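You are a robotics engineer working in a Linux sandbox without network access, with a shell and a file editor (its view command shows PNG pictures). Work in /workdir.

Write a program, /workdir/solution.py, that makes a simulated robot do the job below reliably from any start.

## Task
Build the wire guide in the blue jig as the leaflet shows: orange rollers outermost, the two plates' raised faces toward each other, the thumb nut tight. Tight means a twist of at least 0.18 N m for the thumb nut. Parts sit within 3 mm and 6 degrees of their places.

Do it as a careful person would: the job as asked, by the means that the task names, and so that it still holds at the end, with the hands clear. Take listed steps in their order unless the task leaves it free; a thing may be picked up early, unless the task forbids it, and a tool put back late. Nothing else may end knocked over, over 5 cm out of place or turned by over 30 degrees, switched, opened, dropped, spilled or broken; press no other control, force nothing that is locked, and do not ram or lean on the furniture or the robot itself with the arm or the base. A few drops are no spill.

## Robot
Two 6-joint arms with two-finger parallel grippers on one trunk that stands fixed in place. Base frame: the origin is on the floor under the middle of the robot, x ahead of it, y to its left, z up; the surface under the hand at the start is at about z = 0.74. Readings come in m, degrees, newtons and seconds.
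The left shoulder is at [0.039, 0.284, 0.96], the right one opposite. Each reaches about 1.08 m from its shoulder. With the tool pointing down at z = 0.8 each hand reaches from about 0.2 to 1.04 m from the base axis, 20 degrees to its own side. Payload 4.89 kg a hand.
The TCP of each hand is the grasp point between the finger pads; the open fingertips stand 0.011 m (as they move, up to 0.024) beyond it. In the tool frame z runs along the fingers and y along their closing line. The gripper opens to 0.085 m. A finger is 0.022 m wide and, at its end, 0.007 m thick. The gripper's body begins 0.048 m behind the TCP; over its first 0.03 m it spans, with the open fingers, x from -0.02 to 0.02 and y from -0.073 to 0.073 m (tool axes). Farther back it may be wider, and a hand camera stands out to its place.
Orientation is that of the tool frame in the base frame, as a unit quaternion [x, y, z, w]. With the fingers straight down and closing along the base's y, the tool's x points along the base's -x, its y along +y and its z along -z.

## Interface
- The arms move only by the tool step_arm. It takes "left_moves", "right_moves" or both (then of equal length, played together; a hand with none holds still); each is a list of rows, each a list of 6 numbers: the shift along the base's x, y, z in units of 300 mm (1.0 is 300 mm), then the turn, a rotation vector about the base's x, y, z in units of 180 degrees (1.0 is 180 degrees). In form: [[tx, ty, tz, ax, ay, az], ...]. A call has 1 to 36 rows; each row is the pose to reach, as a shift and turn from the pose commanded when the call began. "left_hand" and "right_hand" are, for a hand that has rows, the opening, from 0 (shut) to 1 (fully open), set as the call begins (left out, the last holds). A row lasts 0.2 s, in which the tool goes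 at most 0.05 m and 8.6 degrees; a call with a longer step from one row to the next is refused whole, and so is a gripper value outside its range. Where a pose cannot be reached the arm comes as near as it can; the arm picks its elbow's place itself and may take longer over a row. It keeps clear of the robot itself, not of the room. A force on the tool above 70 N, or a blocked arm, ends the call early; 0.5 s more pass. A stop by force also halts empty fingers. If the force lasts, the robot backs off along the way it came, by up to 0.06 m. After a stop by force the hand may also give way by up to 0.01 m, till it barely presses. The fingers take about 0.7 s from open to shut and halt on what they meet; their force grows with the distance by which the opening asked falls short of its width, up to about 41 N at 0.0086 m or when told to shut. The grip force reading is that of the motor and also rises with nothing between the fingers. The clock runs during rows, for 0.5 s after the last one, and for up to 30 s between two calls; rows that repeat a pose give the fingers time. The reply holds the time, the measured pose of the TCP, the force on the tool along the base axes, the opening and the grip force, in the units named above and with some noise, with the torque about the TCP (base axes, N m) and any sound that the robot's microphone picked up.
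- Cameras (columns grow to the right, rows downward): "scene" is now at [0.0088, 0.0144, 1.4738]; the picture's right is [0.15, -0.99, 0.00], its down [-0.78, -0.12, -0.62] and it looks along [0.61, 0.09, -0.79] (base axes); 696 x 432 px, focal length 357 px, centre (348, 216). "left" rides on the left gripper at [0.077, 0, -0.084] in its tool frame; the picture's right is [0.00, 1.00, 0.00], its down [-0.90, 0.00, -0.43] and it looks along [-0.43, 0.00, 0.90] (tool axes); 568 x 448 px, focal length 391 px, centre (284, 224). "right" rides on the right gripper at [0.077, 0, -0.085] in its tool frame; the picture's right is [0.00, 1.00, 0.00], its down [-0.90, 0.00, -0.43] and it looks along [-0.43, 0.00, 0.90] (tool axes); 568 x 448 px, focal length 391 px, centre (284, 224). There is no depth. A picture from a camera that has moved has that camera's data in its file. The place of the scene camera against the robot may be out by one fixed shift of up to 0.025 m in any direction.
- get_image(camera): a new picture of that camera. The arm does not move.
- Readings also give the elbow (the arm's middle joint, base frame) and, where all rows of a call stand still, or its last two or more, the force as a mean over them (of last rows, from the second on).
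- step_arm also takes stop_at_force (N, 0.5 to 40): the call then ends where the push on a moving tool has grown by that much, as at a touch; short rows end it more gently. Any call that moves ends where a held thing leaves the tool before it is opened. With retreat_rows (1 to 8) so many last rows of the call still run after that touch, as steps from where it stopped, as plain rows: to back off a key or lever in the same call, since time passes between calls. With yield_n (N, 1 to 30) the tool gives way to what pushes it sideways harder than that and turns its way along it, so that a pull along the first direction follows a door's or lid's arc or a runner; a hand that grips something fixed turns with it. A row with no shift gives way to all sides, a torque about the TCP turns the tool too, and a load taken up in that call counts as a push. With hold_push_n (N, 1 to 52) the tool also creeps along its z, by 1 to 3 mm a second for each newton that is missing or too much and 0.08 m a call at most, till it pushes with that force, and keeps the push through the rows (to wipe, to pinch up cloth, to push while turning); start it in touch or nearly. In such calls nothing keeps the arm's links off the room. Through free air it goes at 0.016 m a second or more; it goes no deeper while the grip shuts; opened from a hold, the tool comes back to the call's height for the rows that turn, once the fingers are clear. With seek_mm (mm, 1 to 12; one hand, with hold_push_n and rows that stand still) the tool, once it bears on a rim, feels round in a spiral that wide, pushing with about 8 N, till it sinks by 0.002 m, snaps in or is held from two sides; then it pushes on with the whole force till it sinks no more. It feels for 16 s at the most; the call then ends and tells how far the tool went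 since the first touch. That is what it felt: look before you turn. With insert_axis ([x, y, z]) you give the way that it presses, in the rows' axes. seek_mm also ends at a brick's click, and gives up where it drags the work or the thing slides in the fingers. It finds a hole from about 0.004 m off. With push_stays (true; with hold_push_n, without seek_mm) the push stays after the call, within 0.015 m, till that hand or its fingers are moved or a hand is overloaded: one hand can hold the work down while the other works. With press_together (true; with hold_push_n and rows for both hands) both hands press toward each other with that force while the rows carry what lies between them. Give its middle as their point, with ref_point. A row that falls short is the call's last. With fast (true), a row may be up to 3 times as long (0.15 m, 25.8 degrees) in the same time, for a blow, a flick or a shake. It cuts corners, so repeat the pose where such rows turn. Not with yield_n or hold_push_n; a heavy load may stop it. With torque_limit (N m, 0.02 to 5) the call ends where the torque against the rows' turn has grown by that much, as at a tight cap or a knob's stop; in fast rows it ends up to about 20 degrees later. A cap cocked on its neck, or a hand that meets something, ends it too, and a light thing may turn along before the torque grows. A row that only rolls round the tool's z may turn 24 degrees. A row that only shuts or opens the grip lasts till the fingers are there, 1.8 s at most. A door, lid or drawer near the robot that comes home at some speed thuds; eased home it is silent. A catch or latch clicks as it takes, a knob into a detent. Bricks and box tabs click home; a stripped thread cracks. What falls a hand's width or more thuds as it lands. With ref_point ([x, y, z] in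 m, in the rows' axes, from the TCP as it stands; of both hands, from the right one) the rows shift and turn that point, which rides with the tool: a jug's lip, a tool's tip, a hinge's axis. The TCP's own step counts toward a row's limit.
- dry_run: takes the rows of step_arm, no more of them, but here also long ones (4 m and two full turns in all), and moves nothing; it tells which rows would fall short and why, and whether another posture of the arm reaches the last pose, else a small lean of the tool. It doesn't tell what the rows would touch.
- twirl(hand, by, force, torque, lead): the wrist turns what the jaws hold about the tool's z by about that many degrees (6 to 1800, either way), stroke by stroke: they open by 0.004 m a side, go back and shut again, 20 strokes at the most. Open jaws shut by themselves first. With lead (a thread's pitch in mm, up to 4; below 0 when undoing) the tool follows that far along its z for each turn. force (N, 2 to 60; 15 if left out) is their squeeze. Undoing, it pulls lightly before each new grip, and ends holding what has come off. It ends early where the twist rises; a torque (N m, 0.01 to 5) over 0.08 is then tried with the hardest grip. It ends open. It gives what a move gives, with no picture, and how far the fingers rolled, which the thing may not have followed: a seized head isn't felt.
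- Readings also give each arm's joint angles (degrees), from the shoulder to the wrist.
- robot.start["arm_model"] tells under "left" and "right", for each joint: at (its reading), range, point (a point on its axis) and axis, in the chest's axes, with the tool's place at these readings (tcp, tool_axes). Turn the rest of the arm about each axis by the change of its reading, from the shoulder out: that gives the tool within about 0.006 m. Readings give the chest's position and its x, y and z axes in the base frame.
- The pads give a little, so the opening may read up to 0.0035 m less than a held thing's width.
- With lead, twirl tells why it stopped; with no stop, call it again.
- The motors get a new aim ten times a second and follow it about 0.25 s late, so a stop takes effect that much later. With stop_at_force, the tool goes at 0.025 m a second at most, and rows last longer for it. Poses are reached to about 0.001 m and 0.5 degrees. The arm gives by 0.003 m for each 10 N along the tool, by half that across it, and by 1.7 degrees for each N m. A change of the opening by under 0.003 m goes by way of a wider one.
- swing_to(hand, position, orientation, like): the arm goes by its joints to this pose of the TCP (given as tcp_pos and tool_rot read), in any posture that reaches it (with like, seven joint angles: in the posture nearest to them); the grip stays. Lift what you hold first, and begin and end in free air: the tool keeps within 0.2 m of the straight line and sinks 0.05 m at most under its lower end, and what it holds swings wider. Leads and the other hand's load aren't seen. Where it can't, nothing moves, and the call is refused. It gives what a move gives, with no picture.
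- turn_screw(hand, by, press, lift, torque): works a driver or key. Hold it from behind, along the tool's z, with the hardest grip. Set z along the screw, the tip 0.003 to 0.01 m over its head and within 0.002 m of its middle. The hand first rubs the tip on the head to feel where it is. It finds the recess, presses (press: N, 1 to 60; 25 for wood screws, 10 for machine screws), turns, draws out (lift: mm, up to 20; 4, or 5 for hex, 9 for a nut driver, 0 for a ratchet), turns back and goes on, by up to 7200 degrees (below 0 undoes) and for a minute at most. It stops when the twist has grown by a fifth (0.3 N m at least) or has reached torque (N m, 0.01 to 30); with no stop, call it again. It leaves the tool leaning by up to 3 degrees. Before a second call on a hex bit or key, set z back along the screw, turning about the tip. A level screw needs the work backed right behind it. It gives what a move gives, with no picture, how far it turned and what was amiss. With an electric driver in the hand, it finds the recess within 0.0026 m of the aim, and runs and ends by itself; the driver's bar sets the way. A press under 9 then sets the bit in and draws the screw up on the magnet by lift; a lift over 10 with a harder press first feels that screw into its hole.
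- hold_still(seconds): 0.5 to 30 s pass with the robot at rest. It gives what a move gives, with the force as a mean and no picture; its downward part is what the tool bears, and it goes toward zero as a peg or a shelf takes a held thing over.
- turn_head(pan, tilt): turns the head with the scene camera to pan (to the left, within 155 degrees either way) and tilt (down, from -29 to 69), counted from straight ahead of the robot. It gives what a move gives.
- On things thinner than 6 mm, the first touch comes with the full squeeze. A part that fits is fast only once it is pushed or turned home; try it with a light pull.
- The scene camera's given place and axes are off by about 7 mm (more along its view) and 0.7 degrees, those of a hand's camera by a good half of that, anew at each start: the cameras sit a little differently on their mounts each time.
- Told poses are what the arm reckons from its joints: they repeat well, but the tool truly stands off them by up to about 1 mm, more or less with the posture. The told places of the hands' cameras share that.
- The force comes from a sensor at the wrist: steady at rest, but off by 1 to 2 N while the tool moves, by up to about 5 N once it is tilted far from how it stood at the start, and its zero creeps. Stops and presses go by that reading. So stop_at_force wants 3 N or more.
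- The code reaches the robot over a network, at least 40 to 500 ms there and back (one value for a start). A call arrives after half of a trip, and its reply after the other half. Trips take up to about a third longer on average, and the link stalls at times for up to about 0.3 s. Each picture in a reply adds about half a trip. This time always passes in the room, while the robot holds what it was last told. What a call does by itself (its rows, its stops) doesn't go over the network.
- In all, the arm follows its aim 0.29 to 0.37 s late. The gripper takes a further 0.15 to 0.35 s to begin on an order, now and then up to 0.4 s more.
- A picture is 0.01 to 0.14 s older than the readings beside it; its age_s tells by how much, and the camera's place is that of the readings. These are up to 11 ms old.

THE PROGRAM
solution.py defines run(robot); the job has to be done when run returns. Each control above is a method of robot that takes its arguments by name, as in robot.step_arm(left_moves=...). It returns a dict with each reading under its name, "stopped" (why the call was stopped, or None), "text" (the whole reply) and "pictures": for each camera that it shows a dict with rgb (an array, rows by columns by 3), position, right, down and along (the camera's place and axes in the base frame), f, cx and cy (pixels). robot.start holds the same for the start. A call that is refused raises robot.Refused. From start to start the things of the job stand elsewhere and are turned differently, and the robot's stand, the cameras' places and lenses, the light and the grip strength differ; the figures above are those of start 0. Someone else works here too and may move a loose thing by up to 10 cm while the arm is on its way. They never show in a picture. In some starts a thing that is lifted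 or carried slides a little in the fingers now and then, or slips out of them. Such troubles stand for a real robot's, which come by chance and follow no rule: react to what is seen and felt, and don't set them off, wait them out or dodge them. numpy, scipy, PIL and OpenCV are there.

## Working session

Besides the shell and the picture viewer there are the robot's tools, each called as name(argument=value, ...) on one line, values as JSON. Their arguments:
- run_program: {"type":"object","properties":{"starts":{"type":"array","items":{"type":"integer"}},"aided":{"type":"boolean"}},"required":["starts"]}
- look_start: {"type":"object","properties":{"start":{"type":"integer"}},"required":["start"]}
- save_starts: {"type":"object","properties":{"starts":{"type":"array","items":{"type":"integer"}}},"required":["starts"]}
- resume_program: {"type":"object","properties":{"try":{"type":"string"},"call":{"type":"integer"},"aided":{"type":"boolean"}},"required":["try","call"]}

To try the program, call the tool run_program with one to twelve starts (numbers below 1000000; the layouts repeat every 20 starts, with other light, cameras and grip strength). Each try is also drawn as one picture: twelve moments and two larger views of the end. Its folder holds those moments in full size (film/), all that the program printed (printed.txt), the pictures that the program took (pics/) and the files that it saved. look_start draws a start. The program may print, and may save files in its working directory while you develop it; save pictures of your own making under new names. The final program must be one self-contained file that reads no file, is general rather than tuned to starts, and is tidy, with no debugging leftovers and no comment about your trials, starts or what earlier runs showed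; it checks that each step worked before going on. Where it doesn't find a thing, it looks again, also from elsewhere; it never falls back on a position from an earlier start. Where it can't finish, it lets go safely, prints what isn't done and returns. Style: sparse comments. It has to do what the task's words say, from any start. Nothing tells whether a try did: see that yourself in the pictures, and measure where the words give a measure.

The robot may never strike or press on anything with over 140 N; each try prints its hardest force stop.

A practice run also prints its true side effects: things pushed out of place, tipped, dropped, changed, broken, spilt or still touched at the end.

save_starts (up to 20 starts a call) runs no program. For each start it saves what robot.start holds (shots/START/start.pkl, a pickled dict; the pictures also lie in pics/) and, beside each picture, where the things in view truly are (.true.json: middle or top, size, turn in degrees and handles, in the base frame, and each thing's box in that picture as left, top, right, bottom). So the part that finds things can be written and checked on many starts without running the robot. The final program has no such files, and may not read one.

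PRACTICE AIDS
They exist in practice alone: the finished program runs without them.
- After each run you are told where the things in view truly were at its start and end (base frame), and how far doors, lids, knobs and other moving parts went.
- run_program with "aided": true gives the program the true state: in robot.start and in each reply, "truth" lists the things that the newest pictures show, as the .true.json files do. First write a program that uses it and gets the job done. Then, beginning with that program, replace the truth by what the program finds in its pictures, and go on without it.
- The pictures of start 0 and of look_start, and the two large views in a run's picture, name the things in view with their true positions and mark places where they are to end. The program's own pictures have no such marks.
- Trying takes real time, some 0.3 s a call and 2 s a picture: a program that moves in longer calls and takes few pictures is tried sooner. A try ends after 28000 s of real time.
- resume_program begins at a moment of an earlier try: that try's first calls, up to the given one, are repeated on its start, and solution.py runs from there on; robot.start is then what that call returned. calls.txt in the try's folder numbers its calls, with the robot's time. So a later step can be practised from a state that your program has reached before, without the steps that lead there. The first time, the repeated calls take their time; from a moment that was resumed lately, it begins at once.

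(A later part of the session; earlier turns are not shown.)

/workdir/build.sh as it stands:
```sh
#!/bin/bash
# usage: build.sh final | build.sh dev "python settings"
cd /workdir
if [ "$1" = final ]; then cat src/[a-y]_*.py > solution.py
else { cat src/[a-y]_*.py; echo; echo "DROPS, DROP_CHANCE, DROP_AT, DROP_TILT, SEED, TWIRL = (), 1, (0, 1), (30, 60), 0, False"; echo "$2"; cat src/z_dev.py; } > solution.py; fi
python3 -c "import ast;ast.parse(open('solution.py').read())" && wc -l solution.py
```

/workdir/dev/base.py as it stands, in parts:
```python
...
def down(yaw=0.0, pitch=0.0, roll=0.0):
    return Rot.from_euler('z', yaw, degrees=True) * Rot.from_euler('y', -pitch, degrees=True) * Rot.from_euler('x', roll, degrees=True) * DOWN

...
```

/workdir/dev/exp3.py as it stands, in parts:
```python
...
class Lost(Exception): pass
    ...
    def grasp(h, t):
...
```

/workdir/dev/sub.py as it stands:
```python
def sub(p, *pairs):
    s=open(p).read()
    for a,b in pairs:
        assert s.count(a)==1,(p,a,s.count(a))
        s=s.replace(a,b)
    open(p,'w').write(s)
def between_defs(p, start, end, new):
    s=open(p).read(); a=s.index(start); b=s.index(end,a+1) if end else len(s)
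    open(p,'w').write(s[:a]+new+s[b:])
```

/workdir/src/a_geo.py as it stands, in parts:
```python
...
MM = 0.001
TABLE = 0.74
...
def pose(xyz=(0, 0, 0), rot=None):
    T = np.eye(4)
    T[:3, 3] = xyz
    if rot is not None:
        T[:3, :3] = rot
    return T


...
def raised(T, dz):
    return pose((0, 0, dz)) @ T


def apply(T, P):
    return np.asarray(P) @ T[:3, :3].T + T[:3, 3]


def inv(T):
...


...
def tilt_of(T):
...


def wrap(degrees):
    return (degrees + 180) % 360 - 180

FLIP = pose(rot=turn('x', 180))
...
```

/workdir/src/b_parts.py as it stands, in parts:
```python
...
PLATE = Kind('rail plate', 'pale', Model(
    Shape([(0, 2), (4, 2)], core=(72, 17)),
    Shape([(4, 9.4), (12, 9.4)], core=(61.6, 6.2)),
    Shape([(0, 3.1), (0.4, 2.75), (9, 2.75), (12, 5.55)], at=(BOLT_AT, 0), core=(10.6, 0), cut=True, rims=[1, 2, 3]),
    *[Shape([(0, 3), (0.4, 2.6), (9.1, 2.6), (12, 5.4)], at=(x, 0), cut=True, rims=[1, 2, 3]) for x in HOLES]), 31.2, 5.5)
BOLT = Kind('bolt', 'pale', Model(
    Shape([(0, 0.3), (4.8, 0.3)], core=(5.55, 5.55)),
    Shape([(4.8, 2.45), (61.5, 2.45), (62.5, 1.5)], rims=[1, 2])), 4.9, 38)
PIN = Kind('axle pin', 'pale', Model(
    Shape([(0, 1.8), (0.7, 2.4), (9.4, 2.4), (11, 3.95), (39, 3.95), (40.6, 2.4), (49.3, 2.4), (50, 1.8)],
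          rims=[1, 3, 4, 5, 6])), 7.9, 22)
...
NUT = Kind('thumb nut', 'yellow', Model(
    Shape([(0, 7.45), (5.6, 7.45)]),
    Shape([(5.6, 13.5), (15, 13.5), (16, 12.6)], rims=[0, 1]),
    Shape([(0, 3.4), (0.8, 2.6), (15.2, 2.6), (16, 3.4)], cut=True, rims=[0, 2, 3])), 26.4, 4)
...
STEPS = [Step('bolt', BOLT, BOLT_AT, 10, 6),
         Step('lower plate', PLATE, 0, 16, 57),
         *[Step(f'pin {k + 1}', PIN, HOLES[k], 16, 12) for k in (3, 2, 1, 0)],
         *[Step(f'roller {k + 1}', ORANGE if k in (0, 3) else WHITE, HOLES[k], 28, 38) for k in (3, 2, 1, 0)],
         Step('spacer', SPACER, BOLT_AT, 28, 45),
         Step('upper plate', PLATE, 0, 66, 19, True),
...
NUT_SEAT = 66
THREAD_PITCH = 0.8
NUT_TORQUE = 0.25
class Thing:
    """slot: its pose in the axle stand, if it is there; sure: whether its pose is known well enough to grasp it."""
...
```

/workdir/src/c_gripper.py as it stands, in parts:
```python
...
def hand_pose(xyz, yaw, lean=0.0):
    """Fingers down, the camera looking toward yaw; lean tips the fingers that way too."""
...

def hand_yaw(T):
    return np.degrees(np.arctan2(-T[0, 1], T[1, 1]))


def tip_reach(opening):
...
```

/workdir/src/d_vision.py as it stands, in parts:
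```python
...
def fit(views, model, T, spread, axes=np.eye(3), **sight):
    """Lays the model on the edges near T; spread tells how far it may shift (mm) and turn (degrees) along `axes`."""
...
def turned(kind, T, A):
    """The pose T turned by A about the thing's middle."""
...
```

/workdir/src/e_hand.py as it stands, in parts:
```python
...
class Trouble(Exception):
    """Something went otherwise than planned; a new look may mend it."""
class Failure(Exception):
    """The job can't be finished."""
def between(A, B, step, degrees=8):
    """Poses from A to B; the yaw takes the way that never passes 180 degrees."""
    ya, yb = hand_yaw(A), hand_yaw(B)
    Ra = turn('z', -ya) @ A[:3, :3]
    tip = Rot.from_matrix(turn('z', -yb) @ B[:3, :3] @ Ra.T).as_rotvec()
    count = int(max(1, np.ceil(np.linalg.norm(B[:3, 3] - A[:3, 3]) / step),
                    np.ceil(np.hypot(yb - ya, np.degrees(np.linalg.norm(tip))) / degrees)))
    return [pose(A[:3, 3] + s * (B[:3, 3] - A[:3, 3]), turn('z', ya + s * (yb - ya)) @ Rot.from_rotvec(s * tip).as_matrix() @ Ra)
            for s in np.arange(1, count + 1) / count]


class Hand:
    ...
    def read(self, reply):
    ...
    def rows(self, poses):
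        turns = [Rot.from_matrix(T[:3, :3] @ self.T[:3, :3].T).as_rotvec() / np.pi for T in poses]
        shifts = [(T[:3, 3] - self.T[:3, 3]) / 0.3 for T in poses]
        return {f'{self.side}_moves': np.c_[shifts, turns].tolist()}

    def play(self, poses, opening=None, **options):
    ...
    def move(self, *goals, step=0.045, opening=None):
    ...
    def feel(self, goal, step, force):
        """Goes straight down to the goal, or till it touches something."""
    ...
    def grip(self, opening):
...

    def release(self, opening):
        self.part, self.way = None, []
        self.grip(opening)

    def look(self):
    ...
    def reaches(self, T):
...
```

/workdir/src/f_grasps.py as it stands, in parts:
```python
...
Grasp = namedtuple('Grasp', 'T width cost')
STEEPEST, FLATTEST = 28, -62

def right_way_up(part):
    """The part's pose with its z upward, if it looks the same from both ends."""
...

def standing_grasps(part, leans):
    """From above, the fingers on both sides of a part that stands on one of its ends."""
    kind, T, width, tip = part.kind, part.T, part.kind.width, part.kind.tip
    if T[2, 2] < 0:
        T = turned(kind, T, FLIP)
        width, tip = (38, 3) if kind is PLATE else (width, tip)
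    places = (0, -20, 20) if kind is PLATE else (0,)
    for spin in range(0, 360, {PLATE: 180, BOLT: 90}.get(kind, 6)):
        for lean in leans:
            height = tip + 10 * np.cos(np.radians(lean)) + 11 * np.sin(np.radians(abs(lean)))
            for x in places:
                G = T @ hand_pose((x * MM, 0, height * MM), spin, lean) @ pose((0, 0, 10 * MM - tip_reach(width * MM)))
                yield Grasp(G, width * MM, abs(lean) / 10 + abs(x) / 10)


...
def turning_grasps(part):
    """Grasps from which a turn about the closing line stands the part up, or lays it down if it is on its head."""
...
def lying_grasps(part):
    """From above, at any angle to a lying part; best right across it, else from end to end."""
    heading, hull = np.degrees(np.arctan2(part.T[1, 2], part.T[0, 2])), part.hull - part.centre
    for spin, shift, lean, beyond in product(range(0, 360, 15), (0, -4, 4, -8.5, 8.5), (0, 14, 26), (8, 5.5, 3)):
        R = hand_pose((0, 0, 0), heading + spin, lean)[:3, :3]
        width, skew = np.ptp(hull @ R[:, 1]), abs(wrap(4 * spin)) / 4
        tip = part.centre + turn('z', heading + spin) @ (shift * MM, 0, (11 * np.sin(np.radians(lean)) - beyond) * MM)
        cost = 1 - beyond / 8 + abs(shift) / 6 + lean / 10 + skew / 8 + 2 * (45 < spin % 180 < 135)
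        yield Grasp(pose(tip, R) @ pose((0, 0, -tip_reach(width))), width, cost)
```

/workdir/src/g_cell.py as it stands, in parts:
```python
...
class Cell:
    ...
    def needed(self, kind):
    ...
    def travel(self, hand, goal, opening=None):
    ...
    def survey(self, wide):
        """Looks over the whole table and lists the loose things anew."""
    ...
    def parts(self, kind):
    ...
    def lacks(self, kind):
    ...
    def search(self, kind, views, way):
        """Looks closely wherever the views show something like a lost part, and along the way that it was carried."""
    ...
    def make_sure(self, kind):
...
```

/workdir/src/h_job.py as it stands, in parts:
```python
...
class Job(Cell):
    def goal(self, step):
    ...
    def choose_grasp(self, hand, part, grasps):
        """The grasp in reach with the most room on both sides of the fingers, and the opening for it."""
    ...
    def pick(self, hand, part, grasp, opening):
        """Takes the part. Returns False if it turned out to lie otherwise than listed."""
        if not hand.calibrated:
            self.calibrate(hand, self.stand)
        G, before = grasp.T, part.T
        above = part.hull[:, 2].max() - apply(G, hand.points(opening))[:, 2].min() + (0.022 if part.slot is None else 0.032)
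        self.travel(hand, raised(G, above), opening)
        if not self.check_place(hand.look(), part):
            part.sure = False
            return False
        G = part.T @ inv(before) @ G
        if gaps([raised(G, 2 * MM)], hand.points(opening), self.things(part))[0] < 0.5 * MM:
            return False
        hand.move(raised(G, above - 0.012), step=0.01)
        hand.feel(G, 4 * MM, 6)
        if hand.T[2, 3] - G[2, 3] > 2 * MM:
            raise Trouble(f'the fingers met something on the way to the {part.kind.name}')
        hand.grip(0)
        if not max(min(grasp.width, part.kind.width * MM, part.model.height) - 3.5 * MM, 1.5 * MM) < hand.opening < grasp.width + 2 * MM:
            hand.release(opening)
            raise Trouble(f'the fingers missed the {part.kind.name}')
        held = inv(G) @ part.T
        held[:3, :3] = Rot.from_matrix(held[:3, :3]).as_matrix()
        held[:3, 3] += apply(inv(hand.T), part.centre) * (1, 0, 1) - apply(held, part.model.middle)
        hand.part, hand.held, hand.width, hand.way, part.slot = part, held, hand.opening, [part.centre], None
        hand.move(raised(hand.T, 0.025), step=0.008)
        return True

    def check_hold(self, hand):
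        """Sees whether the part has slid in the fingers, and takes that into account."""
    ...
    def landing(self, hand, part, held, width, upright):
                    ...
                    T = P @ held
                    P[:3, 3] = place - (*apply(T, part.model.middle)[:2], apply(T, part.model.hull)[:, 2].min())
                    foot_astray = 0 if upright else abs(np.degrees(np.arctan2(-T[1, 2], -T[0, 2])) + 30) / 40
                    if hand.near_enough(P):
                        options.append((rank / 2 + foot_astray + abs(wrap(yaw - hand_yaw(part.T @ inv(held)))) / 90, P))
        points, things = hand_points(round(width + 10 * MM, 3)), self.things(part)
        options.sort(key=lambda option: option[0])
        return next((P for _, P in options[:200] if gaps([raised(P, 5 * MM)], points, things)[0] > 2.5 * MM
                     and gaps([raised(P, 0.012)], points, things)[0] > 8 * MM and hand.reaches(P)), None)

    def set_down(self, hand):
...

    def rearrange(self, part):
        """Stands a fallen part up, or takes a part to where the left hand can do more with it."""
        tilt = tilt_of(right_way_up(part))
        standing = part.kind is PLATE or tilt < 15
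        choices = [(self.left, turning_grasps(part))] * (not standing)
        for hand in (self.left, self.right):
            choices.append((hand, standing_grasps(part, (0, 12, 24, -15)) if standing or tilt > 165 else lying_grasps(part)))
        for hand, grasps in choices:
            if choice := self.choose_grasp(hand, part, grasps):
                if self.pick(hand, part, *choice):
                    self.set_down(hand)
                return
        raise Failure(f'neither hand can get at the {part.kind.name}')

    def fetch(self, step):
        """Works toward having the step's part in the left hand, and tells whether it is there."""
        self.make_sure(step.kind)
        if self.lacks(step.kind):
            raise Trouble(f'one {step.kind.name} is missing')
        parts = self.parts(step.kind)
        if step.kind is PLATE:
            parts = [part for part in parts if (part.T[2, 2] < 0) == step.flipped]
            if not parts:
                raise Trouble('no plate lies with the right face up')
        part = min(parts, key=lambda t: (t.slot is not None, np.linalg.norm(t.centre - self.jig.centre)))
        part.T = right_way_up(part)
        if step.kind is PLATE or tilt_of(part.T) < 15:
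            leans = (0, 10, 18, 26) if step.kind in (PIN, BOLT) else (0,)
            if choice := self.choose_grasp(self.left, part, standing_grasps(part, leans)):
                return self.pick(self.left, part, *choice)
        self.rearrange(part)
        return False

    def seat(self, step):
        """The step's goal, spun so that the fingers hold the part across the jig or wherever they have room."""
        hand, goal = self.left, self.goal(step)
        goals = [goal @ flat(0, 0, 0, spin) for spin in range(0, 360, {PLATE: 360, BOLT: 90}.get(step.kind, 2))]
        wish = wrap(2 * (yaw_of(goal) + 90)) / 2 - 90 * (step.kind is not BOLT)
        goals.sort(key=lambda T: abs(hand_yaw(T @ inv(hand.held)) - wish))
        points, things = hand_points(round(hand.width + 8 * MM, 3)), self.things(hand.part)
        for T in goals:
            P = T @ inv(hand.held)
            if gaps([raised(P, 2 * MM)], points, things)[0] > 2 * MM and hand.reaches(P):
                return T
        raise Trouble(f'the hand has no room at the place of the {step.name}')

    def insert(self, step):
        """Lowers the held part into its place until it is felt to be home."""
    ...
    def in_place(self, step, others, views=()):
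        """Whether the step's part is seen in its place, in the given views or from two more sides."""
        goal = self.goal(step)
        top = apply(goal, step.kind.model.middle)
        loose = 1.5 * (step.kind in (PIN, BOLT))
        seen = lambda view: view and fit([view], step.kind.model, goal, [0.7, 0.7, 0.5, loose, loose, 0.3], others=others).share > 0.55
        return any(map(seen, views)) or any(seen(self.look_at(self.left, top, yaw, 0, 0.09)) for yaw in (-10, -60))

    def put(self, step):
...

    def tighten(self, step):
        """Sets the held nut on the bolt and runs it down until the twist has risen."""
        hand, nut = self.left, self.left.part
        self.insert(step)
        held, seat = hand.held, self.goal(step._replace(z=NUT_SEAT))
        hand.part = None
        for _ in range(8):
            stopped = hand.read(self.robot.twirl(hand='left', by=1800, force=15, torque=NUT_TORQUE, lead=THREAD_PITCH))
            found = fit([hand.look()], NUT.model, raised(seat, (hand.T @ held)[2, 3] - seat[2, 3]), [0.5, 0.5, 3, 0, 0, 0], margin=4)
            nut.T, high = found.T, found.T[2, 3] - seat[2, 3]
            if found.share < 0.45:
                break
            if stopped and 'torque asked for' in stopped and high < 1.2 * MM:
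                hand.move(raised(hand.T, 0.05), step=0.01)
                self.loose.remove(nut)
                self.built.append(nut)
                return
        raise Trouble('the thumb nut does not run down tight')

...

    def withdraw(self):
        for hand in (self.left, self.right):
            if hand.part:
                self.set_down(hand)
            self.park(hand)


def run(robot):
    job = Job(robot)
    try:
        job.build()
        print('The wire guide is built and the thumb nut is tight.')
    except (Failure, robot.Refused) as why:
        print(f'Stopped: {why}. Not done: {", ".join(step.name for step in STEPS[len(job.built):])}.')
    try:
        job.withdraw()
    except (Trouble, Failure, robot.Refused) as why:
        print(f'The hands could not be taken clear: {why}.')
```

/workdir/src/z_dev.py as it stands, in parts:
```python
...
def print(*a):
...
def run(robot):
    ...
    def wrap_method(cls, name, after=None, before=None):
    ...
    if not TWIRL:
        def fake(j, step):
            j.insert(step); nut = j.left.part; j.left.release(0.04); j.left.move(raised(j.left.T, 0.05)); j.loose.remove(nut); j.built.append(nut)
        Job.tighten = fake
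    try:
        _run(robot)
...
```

```bash
cd /workdir; cp -r src tmp/src_013; cat > tmp/p.py <<'E'
exec(open('dev/sub.py').read())
sub('src/c_gripper.py',
("""def hand_yaw(T):
    return np.degrees(np.arctan2(-T[0, 1], T[1, 1]))
""","""def hand_yaw(T):
    \"\"\"From -200 to 160 degrees: the wrists never turn past that seam.\"\"\"
    return wrap(np.degrees(np.arctan2(-T[0, 1], T[1, 1])) + 20) - 20
"""))
sub('src/e_hand.py',
('''    """Poses from A to B; the yaw takes the way that never passes 180 degrees."""\n''',''),
("""        turns = [Rot.from_matrix(T[:3, :3] @ self.T[:3, :3].T).as_rotvec() / np.pi for T in poses]
        shifts = [(T[:3, 3] - self.T[:3, 3]) / 0.3 for T in poses]
        return {f'{self.side}_moves': np.c_[shifts, turns].tolist()}
""","""        rows, last = [], np.zeros(3)
        for T in poses:
            v = Rot.from_matrix(T[:3, :3] @ self.T[:3, :3].T).as_rotvec() / np.pi
            last = v - 2 * v / np.linalg.norm(v) if np.linalg.norm(v - last) > 1.2 else v
            rows.append([*(T[:3, 3] - self.T[:3, 3]) / 0.3, *last])
        return {f'{self.side}_moves': np.array(rows).tolist()}
"""),
("""    def release(self, opening):
""","""    def take(self, part, G, width):
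        \"\"\"Shuts the fingers on the part, having come to the grasp G. Tells whether they hold it.\"\"\"
        self.grip(0)
        if not max(min(width, part.kind.width * MM, part.model.height) - 3.5 * MM, 1.5 * MM) < self.opening < width + 2 * MM:
            return False
        held = inv(G) @ part.T
        held[:3, :3] = Rot.from_matrix(held[:3, :3]).as_matrix()
        held[:3, 3] += apply(inv(self.T), part.centre) * (1, 0, 1) - apply(held, part.model.middle)
        self.part, self.held, self.width, self.way, part.slot = part, held, self.opening, [part.centre], None
        return True

    def release(self, opening):
"""))
sub('src/f_grasps.py',
("STEEPEST, FLATTEST = 28, -62","STEEPEST, FLATTEST, PASSING_LEAN = 28, -62, 20"),
("def standing_grasps(part, leans):","def standing_grasps(part, leans, up=(0, 0, 1)):"),
("""    if T[2, 2] < 0:
        T = turned(kind, T, FLIP)
        width""","""    if T[:3, 2] @ up < 0:
        T = turned(kind, T, FLIP)
        width"""),
("places = (0, -20, 20) if","places = (0, -18, 18, -36, 36) if"),
("""        yield Grasp(pose(tip, R) @ pose((0, 0, -tip_reach(width))), width, cost)""",
"""        if width < 0.07:
            yield Grasp(pose(tip, R) @ pose((0, 0, -tip_reach(width))), width, cost)
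"""))
sub('src/h_job.py',
("""        hand.grip(0)
        if not max(min(grasp.width, part.kind.width * MM, part.model.height) - 3.5 * MM, 1.5 * MM) < hand.opening < grasp.width + 2 * MM:
            hand.release(opening)
            raise Trouble(f'the fingers missed the {part.kind.name}')
        held = inv(G) @ part.T
        held[:3, :3] = Rot.from_matrix(held[:3, :3]).as_matrix()
        held[:3, 3] += apply(inv(hand.T), part.centre) * (1, 0, 1) - apply(held, part.model.middle)
        hand.part, hand.held, hand.width, hand.way, part.slot = part, held, hand.opening, [part.centre], None
""","""        if not hand.take(part, G, grasp.width):
            hand.release(opening)
            raise Trouble(f'the fingers missed the {part.kind.name}')
"""))
between_defs('src/h_job.py','    def rearrange(','    def seat(','''    def rearrange(self, part):
        """Stands a fallen part up, or takes a part to where the left hand can do more with it."""
        tilt = tilt_of(right_way_up(part))
        on_end = abs(tilt - 90) > (35 if part.kind is PLATE else 75)
        choices = [(self.left, turning_grasps(part))] * (tilt > 15 and part.kind is not PLATE)
        for hand in (self.left, self.right):
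            choices.append((hand, standing_grasps(part, (0, 12, 24, -15)) if on_end else lying_grasps(part)))
        for hand, grasps in choices:
            if choice := self.choose_grasp(hand, part, grasps):
                if self.pick(hand, part, *choice):
                    self.set_down(hand)
                return
        raise Failure(f'neither hand can get at the {part.kind.name}')

    def turn_over(self, plate):
        """The left hand holds the plate up on end; the right one takes it by its other face and lays it down."""
        left, right = self.left, self.right
        self.travel(left, hand_pose((0.5, 0, TABLE + 0.18), 90, PASSING_LEAN - 90))
        self.check_hold(left)
        grasps = [grasp for grasp in standing_grasps(plate, [PASSING_LEAN], up=(0, -1, 0))
                  if grasp.T[2, 2] < 0 and abs(grasp.T[2, 3] - left.T[2, 3]) > 0.028]
        G, width, _ = min(grasps, key=lambda grasp: grasp.cost)
        right.move(pose((0, -0.05, 0)) @ G, opening=0.052)
        right.move(G, step=0.008)
        holder, free = (right, left) if right.take(plate, G, width) else (left, right)
        free.release(0.052)
        free.move(pose((0, 0.07 * free.sign, 0)) @ free.T, step=0.015)
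        self.set_down(holder)

    def fetch(self, step):
        """Works toward having the step's part in the left hand, and tells whether it is there."""
        self.make_sure(step.kind)
        if self.lacks(step.kind):
            raise Trouble(f'one {step.kind.name} is missing')
        wrong_face = lambda t: t.kind is PLATE and (t.T[2, 2] < 0) != step.flipped
        part = min(self.parts(step.kind), key=lambda t: (wrong_face(t), t.slot is not None, np.linalg.norm(t.centre - self.jig.centre)))
        part.T, turn_over = right_way_up(part), wrong_face(part)
        leans = [PASSING_LEAN] if turn_over else (0, 10, 18, 26) if step.kind in (PIN, BOLT) else [0]
        ready = abs(tilt_of(part.T) - 90) > 35 if step.kind is PLATE else tilt_of(part.T) < 15
        choice = ready and self.choose_grasp(self.left, part, standing_grasps(part, leans))
        if not choice:
            self.rearrange(part)
        elif self.pick(self.left, part, *choice) and turn_over:
            self.turn_over(part)
        return self.left.part is not None

''')
between_defs('src/h_job.py','    def tighten(','    def withdraw(','''    def tighten(self):
        """Runs the nut down until the twist has risen and it is seen to bear on the plate."""
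        hand, nut = self.left, self.built[-1]
        seat = self.goal(STEPS[-1]._replace(z=NUT_SEAT))
        choice = self.choose_grasp(hand, nut, standing_grasps(nut, [0]))
        if not choice:
            raise Trouble('the hand has no room at the thumb nut')
        self.travel(hand, raised(choice[0].T, 0.03), choice[1])
        hand.feel(choice[0].T, 4 * MM, 6)
        for _ in range(8):
            stopped = hand.read(self.robot.twirl(hand='left', by=1800, force=15, torque=NUT_TORQUE, lead=THREAD_PITCH))
            found = fit([hand.look()], NUT.model, nut.T, [0.5, 0.5, 3, 0, 0, 0], margin=4)
            if found.share < 0.45:
                break
            nut.T = found.T
            if 'torque asked for' in (stopped or '') and nut.T[2, 3] - seat[2, 3] < 3 * MM:
                self.tight = True
                hand.move(raised(hand.T, 0.05), step=0.01)
                return
        self.loose.append(self.built.pop())
        raise Trouble('the thumb nut does not run down tight')

    def take_stock(self, wide):
        """Frees the hands and finds out anew how things stand."""
        for hand in (self.left, self.right):
            if hand.part:
                self.set_down(hand)
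        views = self.survey(wide)
        for step in STEPS[len(self.built):][:1]:
            self.make_sure(step.kind)
            if self.lacks(step.kind) and self.in_place(step, self.built):
                self.built.append(Thing(step.kind, self.goal(step)))
            if self.lacks(step.kind):
                self.search(step.kind, views, self.left.way + self.right.way)

    def build(self):
        for hand in (self.left, self.right):
            hand.move(raised(hand.T, max(0.0, HIGH - hand.T[2, 3])))
        troubles, known = 0, False
        for _ in range(80):
            try:
                if not known:
                    self.take_stock(wide=troubles > 1)
                    known = True
                if len(self.built) == len(STEPS):
                    return self.tighten()
                step = STEPS[len(self.built)]
                if self.fetch(step):
                    self.put(step)
                    troubles = 0
            except Trouble as trouble:
                troubles, known = troubles + 1, False
                if troubles > 5:
                    raise Failure(trouble)
                print(f'Looking again: {trouble}.')
        raise Failure('too many tries')

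''')
sub('src/h_job.py',("                self.tight = True\n                hand.move(raised(hand.T, 0.05), step=0.01)\n                return\n","                return hand.move(raised(hand.T, 0.05), step=0.01)\n"),
("""        print(f'Stopped: {why}. Not done: {", ".join(step.name for step in STEPS[len(job.built):])}.')""",
"""        missing = [step.name for step in STEPS[len(job.built):]] + ['tightening']
        print(f'Stopped: {why}. Not done: {", ".join(missing)}.')"""),
("[0.7, 0.7, 0.5, loose, loose, 0.3]","[0.7, 0.7, 0.5 + 2.5 * (step.kind is NUT), loose, loose, 0.3]"))
sub('src/z_dev.py',
("""        def fake(j, step):
            j.insert(step); nut = j.left.part; j.left.release(0.04); j.left.move(raised(j.left.T, 0.05)); j.loose.remove(nut); j.built.append(nut)
        Job.tighten = fake
""","""        Job.tighten = lambda j: None
    if FLIPS:
        flipped = set()
        def flip_first(j, step):
            if step.kind is PLATE and step.name not in flipped:
                flipped.add(step.name); j.make_sure(PLATE)
                plate = [p for p in j.parts(PLATE) if (p.T[2, 2] < 0) == step.flipped][0]
                choice = j.choose_grasp(j.left, plate, standing_grasps(plate, [PASSING_LEAN]))
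                if choice and j.pick(j.left, plate, *choice):
                    print('  FLIP on purpose'); j.turn_over(plate)
        wrap_method(Job, 'fetch', None, flip_first)
    wrap_method(Hand, 'take', lambda h, r, t, G, w: h.side == 'right' and print(f'  take right {r} {h.opening * 1000:.1f} of {w * 1000:.1f} at {h.T[:3, 3].round(3)}'))
    if LAST:
        del STEPS[LAST:]
        Job.tighten = lambda j: None
"""))
s=open('build.sh').read().replace('SEED, TWIRL = (), 1, (0, 1), (30, 60), 0, False','SEED, TWIRL, FLIPS, LAST = (), 1, (0, 1), (30, 60), 0, False, False, 0'); open('build.sh','w').write(s)
E
python3 tmp/p.py && ./build.sh dev "FLIPS=True; TWIRL=True"; grep -n "put\b\|def put" -n src/h_job.py
```

```text
1393 solution.py
108:            raise Failure(f'there is no room to put the {part.kind.name} down')
213:    def put(self, step):
270:                    self.put(step)
```

```bash
cd /workdir; cat > tmp/p.py <<'E'
exec(open('dev/sub.py').read())
sub('src/h_job.py',
("""            if self.lacks(step.kind) and self.in_place(step, self.built):
                self.built.append(Thing(step.kind, self.goal(step)))
""","""            if (self.lacks(step.kind) or step.kind is NUT) and self.in_place(step, self.built):
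                self.built.append(Thing(step.kind, self.goal(step)))
                self.loose = [part for part in self.loose if self.needed(part.kind)]
"""))
E
python3 tmp/p.py && ./build.sh dev "FLIPS=True; LAST=2"
python3 - <<'E'
s=open('/workdir/src/z_dev.py').read()
s=s.replace("""        del STEPS[LAST:]
        Job.tighten = lambda j: None
""","""        def enough(j, step):
            if len(j.built) >= LAST: raise Failure('enough')
        wrap_method(Job, 'fetch', None, enough)
""")
open('/workdir/src/z_dev.py','w').write(s)
E
./build.sh dev "FLIPS=True; LAST=2"
```

```text
1394 solution.py
1395 solution.py
```

run_program(starts=[0,7,14], aided=true)

```text
start 0: the program ran to its end; ended at 218 s after 135 calls; force stops 0; side effects: none; picture: runs/015_start0/film.png
truly, at the start (base frame, m): square head bolt middle [0.741, -0.061, 0.783], turned -82.0 degrees; rail plate middle [0.48, 0.072, 0.746], turned -39.0 degrees; rail plate middle [0.68, 0.378, 0.746], turned -86.0 degrees; axle pin middle [0.746, -0.101, 0.769], turned -82.0 degrees; orange roller middle [0.631, -0.194, 0.752], turned 94.0 degrees; white roller middle [0.611, 0.244, 0.752], turned 40.0 degrees; axle pin middle [0.758, -0.18, 0.769], turned -82.0 degrees; white roller middle [0.762, 0.13, 0.752], turned -55.0 degrees; axle pin middle [0.764, -0.219, 0.769], turned -82.0 degrees; orange roller middle [0.795, 0.059, 0.752], turned 30.0 degrees; spacer middle [0.552, -0.173, 0.753], turned -125.0 degrees; thumb nut middle [0.831, -0.184, 0.748], turned -77.0 degrees; leaflet middle [0.94, 0.086, 0.873], turned -94.0 degrees; axle stand middle [0.752, -0.14, 0.75], turned -82.0 degrees
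truly, at the end (base frame, m): square head bolt middle [0.66, 0.171, 0.781], turned 0.0 degrees; rail plate middle [0.66, 0.13, 0.762], turned -90.0 degrees; rail plate middle [0.68, 0.378, 0.746], turned -86.0 degrees; axle pin middle [0.746, -0.101, 0.769], turned -82.0 degrees; orange roller middle [0.631, -0.194, 0.752], turned 94.0 degrees; axle pin middle [0.752, -0.14, 0.769], turned -82.0 degrees; white roller middle [0.611, 0.244, 0.752], turned 40.0 degrees; axle pin middle [0.758, -0.18, 0.769], turned -82.0 degrees; white roller middle [0.762, 0.13, 0.752], turned -55.0 degrees; axle pin middle [0.764, -0.219, 0.769], turned -82.0 degrees; orange roller middle [0.795, 0.059, 0.752], turned 30.0 degrees; spacer middle [0.552, -0.173, 0.753], turned -125.0 degrees; thumb nut middle [0.831, -0.184, 0.748], turned -77.0 degrees
Stopped: enough. Not done: pin 4, pin 3, pin 2, pin 1, roller 4, roller 3, roller 2, roller 1, spacer, upper plate, thumb nut, tightening.

start 7: the program ran to its end; ended at 222 s after 130 calls; force stops 0; side effects: none; picture: runs/015_start7/film.png
truly, at the start (base frame, m): square head bolt middle [0.68, 0.065, 0.783], turned -90.0 degrees; rail plate middle [0.457, 0.232, 0.746], turned 49.0 degrees; rail plate middle [0.692, 0.465, 0.746], turned -90.0 degrees; orange roller middle [0.561, -0.078, 0.752], turned 43.0 degrees; white roller middle [0.477, 0.054, 0.752], turned 130.0 degrees; white roller middle [0.626, -0.058, 0.752], turned 131.0 degrees; axle pin middle [0.68, -0.095, 0.769], turned -90.0 degrees; orange roller middle [0.73, -0.082, 0.752], turned 84.0 degrees; spacer middle [0.574, 0.06, 0.753], turned -13.0 degrees; thumb nut middle [0.839, -0.027, 0.748], turned 164.0 degrees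; axle stand middle [0.68, -0.015, 0.75], turned -90.0 degrees; leaflet middle [0.853, 0.233, 0.873], turned -82.0 degrees
truly, at the end (base frame, m): square head bolt middle [0.61, 0.271, 0.781], turned -90.0 degrees; rail plate middle [0.391, -0.071, 0.746], turned 79.0 degrees; rail plate middle [0.61, 0.23, 0.762], turned -90.0 degrees; orange roller middle [0.561, -0.078, 0.752], turned 43.0 degrees; white roller middle [0.477, 0.054, 0.752], turned 130.0 degrees; white roller middle [0.626, -0.058, 0.752], turned 131.0 degrees; orange roller middle [0.73, -0.082, 0.752], turned 84.0 degrees; spacer middle [0.574, 0.06, 0.753], turned -13.0 degrees; thumb nut middle [0.839, -0.027, 0.748], turned 164.0 degrees
Stopped: enough. Not done: pin 4, pin 3, pin 2, pin 1, roller 4, roller 3, roller 2, roller 1, spacer, upper plate, thumb nut, tightening.

start 14: the program ran to its end; ended at 229 s after 137 calls; force stops 0; side effects: none; picture: runs/015_start14/film.png
truly, at the start (base frame, m): square head bolt middle [0.757, 0.047, 0.783], turned -71.0 degrees; rail plate middle [0.594, 0.39, 0.746], turned -34.0 degrees; rail plate middle [0.807, 0.37, 0.746], turned -106.0 degrees; axle pin middle [0.77, 0.009, 0.769], turned -71.0 degrees; orange roller middle [0.558, 0.29, 0.752], turned -117.0 degrees; axle pin middle [0.783, -0.029, 0.769], turned -71.0 degrees; white roller middle [0.595, -0.065, 0.752], turned -61.0 degrees; axle pin middle [0.796, -0.067, 0.769], turned -71.0 degrees; white roller middle [0.826, 0.109, 0.752], turned -168.0 degrees; axle pin middle [0.809, -0.104, 0.769], turned -71.0 degrees; orange roller middle [0.611, 0.017, 0.752], turned -83.0 degrees; spacer middle [0.682, -0.02, 0.753], turned 31.0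 degrees; thumb nut middle [0.557, 0.218, 0.748], turned 137.0 degrees; leaflet middle [0.996, 0.11, 0.873], turned -84.0 degrees; axle stand middle [0.783, -0.029, 0.75], turned -71.0 degrees
truly, at the end (base frame, m): square head bolt middle [0.71, 0.22, 0.781], turned 0.0 degrees; rail plate middle [0.449, -0.04, 0.746], turned -60.0 degrees; rail plate middle [0.71, 0.18, 0.762], turned -90.0 degrees; orange roller middle [0.558, 0.29, 0.752], turned -117.0 degrees; white roller middle [0.595, -0.065, 0.752], turned -61.0 degrees; white roller middle [0.826, 0.109, 0.752], turned -168.0 degrees; orange roller middle [0.611, 0.017, 0.752], turned -83.0 degrees; spacer middle [0.682, -0.02, 0.753], turned 31.0 degrees; thumb nut middle [0.557, 0.218, 0.748], turned 137.0 degrees
Stopped: enough. Not done: pin 4, pin 3, pin 2, pin 1, roller 4, roller 3, roller 2, roller 1, spacer, upper plate, thumb nut, tightening.
```

```bash
cd /workdir; for s in 0 7 14; do tail -n +6 runs/015_start$s/out.txt | cut -c1-200; done
```

```text
  insert bolt: short 0.4 side [-0.1  0.3] t=59 real=71
  in_place #14 bolt True
  examine #18 rail plate [0.478 0.07  0.746] rail plate [0.48  0.072 0.746] tilt 0/0 err [ 0.3 -0.3  0. ]
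  examine #22 rail plate [0.681 0.378 0.746] rail plate [0.68  0.379 0.746] tilt 180/180 err [-0.1  0.7  0. ]
  place #23 True rail plate [0.481 0.072 0.746] tilt 0/0 err [ 0.7 -0.3  0.1]
  pick left True yaw -40 lean 20 slack 14 width 31.3
  FLIP on purpose
  hold #24 same rail plate [ 0.5   -0.024  0.916] tilt 90/90 err [-0.2 -0.   0. ]
  take right True 38.1 of 38.0 at [ 0.5   -0.047  0.956]
    dry right 5 [ 0.5  -0.05  0.96] -90 [0.47 0.03 0.77] -80 'right hand would fall short: row 4, 5 (row 4: the arm would meet the other arm; short by 0.007 m and 4.0 degrees; no clear posture reaches
  set down right at [0.449 0.015 0.819] yaw -40 lean 20
  place #25 True rail plate [ 0.481 -0.011  0.746] tilt 180/180 err [0.8 0.5 0.1]
  pick left True yaw -40 lean 20 slack 14 width 38.1
  hold #26 same rail plate [ 0.5   -0.022  0.916] tilt 90/90 err [0.3 0.3 0.6]
  take right True 30.8 of 31.2 at [ 0.5   -0.048  0.957]
    dry right 5 [ 0.5  -0.05  0.96] -90 [0.49 0.03 0.77] -100 'right hand would fall short: row 4, 5 (row 4: the arm would meet the other arm; short by 0.009 m and 6.0 degrees; no clear posture reache
  set down right at [0.449 0.016 0.822] yaw -40 lean 20
  place #27 True rail plate [ 0.482 -0.011  0.746] tilt 0/0 err [0.  0.4 0. ]
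  pick left True yaw -40 lean -0 slack 14 width 31.3
  hold #28 same rail plate [0.66  0.13  0.832] tilt 0/0 err [0.3 0.1 0.5]
  insert lower plate: short -0.1 side [ 0.1 -0.3] t=210 real=267
  in_place #29 lower plate True
Stopped: enough. Not done: pin 4, pin 3, pin 2, pin 1, roller 4, roller 3, roller 2, roller 1, spacer, upper plate, thumb nut, tightening.
  insert bolt: short -3.0 side [0.8 0.1] t=56 real=72
  in_place #14 bolt True
  examine #18 rail plate [0.459 0.231 0.746] rail plate [0.458 0.233 0.746] tilt 0/0 err [0.5 0.5 0. ]
  examine #22 rail plate [0.694 0.463 0.746] rail plate [0.692 0.466 0.746] tilt 180/180 err [-0.1  0.5  0. ]
  place #23 True rail plate [0.458 0.232 0.746] tilt 0/0 err [ 0.7  0.4 -0. ]
  pick left True yaw -132 lean 20 slack 14 width 30.8
  FLIP on purpose
  hold #24 same rail plate [ 0.5   -0.025  0.916] tilt 90/90 err [-0.1  0.6  1.2]
  take right True 38.0 of 38.0 at [ 0.5   -0.048  0.885]
  set down right at [ 0.385 -0.101  0.819] yaw -100 lean 20
  place #25 True rail plate [0.692 0.466 0.746] tilt 180/180 err [0.1 1.1 0.2]
  pick left True yaw -90 lean 20 slack 14 width 38.0
  hold #26 SLID [-1.  0.  2.] rail plate [ 0.5   -0.023  0.913] tilt 91/90 err [-0.1 -1.3 -0.4]
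  take right True 30.8 of 31.2 at [ 0.5   -0.05   0.953]
  set down right at [ 0.502 -0.179  0.824] yaw -80 lean 20
  place #27 True rail plate [ 0.51  -0.219  0.746] tilt 0/0 err [0.6 0.2 0.3]
  pick left True yaw -80 lean -0 slack 14 width 31.2
  hold #28 same rail plate [0.61  0.23  0.832] tilt 0/0 err [0.1 0.8 0.6]
  insert lower plate: short 0.0 side [0.3 0.1] t=215 real=281
  in_place #29 lower plate True
Stopped: enough. Not done: pin 4, pin 3, pin 2, pin 1, roller 4, roller 3, roller 2, roller 1, spacer, upper plate, thumb nut, tightening.
  hold #14 same bolt [0.71  0.22  0.787] tilt 0/0 err [-0.9 -0.1 -0.4]
    > stopped in row 2 (left hand): it sank and bears again, or is held from two sides; the commanded pose is now the measured one ['the left tool went since the first touch: [0.0002, 0.0, -0.0053]']
  insert bolt: short -0.1 side [ 0.5 -0.3] t=63 real=79
  in_place #15 bolt True
  examine #19 rail plate [0.594 0.391 0.746] rail plate [0.594 0.391 0.746] tilt 0/0 err [-0.4  0.5  0. ]
  examine #23 rail plate [0.808 0.37  0.746] rail plate [0.807 0.37  0.746] tilt 180/180 err [0. 0. 0.]
  place #24 True rail plate [0.594 0.391 0.746] tilt 0/0 err [-0.2  0.6 -0.1]
  pick left True yaw -34 lean 20 slack 14 width 30.9
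  FLIP on purpose
  hold #25 same rail plate [ 0.5   -0.026  0.915] tilt 90/90 err [-0.3  0.2 -0.3]
  take right True 38.1 of 38.0 at [ 0.5   -0.048  0.955]
    dry right 5 [ 0.5  -0.05  0.96] -90 [ 0.46 -0.    0.77] -100 'right hand would fall short: row 5 (row 5: the arm would meet the other arm; short by 0.049 m and 0.0 degrees; no clear posture reache
  set down right at [ 0.43  -0.005  0.818] yaw -60 lean 20
  place #26 True rail plate [0.807 0.37  0.746] tilt 180/180 err [ 0.5 -0.5 -0.2]
  pick left True yaw -106 lean 20 slack 14 width 38.1
  hold #27 same rail plate [ 0.5   -0.022  0.916] tilt 90/90 err [-0.  -0.  -0.1]
  take right True 30.9 of 31.2 at [ 0.5   -0.048  0.956]
    dry right 5 [ 0.5  -0.05  0.96] -90 [0.4  0.21 0.77] -100 'right hand would fall short: row 4, 5 (row 4: the arm would meet the other arm; short by 0.033 m and 10.0 degrees; no clear posture reach
  set down right at [0.359 0.197 0.822] yaw -40 lean 20
  place #28 True rail plate [0.39  0.17  0.746] tilt 0/0 err [ 0.1  0.3 -0.1]
  pick left True yaw -40 lean -0 slack 14 width 31.3
  hold #29 same rail plate [0.71  0.18  0.832] tilt 0/0 err [ 0.   0.1 -0.4]
  insert lower plate: short -0.5 side [-0.   0.5] t=221 real=286
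  in_place #30 lower plate True
Stopped: enough. Not done: pin 4, pin 3, pin 2, pin 1, roller 4, roller 3, roller 2, roller 1, spacer, upper plate, thumb nut, tightening.
```

View /workdir/runs/015_start0/film.png

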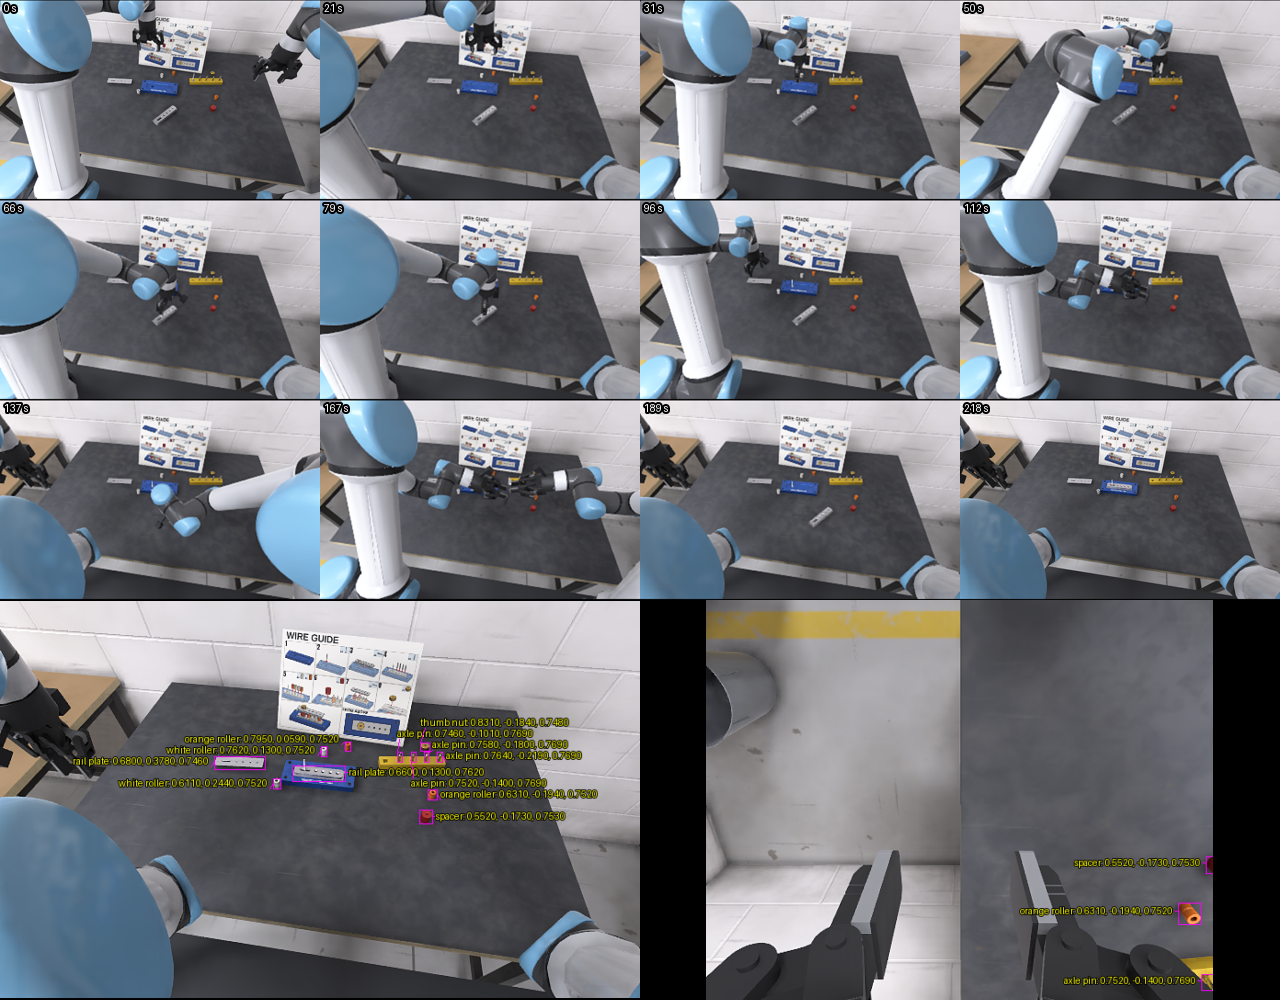

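```bash
cd /workdir; cat > tmp/p.py <<'E'
exec(open('dev/sub.py').read())
sub('src/h_job.py',("> 8 * MM and hand.reaches(P)), None)","> 8 * MM and self.reaches(hand, P)), None)"))
E
python3 tmp/p.py; ./build.sh dev "DROPS=('bolt','pin'); DROP_CHANCE=0.6; DROP_AT=(0,1); DROP_TILT=(0,25); LAST=6; SEED=1"; python3 dev/t_rec.py 012 bolt "axle pin"; cat dev/logs.py
```

```text
1395 solution.py
012_start12 #21 bolt: true [0.647, 0.106, 0.762] tilt 90 d 44 -> share 0.46 merit 20 tilt 111 err 134.3 (2.8s)
012_start12 #29 bolt: true [0.647, 0.106, 0.762] tilt 90 d 8 -> share 0.49 merit 38 tilt 91 err 131.1 (2.2s)
012_start2 #36 axle pin: true [0.821, 0.102, 0.744] tilt 90 d 107 -> share 0.61 merit 119 tilt 90 err 0.6 (1.6s)
012_start6 #35 axle pin: true [0.767, 0.166, 0.744] tilt 90 d 106 -> share 0.53 merit 53 tilt 90 err 1.3 (1.0s)
012_start6 #44 axle pin: true [0.659, 0.38, 0.744] tilt 90 d 1 -> share 0.62 merit 112 tilt 90 err 0.8 (0.8s)
import pickle, numpy as np, cv2
def load(run): return pickle.load(open(f'/workdir/runs/{run}/log.pkl','rb'))
def sheet(ims, out='/workdir/tmp/m.png', cols=3, scale=1.0, labels=None):
    ims=[cv2.resize(np.ascontiguousarray(i),None,fx=scale,fy=scale,interpolation=cv2.INTER_AREA if scale<1 else cv2.INTER_CUBIC) for i in ims]
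    h=max(i.shape[0] for i in ims); w=max(i.shape[1] for i in ims)
    W=np.zeros((h*((len(ims)+cols-1)//cols),w*cols,3),np.uint8)
    for k,i in enumerate(ims):
        if labels: cv2.putText(i,str(labels[k]),(3,14),cv2.FONT_HERSHEY_SIMPLEX,0.45,(255,255,0),1)
        W[k//cols*h:k//cols*h+i.shape[0],k%cols*w:k%cols*w+i.shape[1]]=i
    cv2.imwrite(out,W[...,::-1])
```

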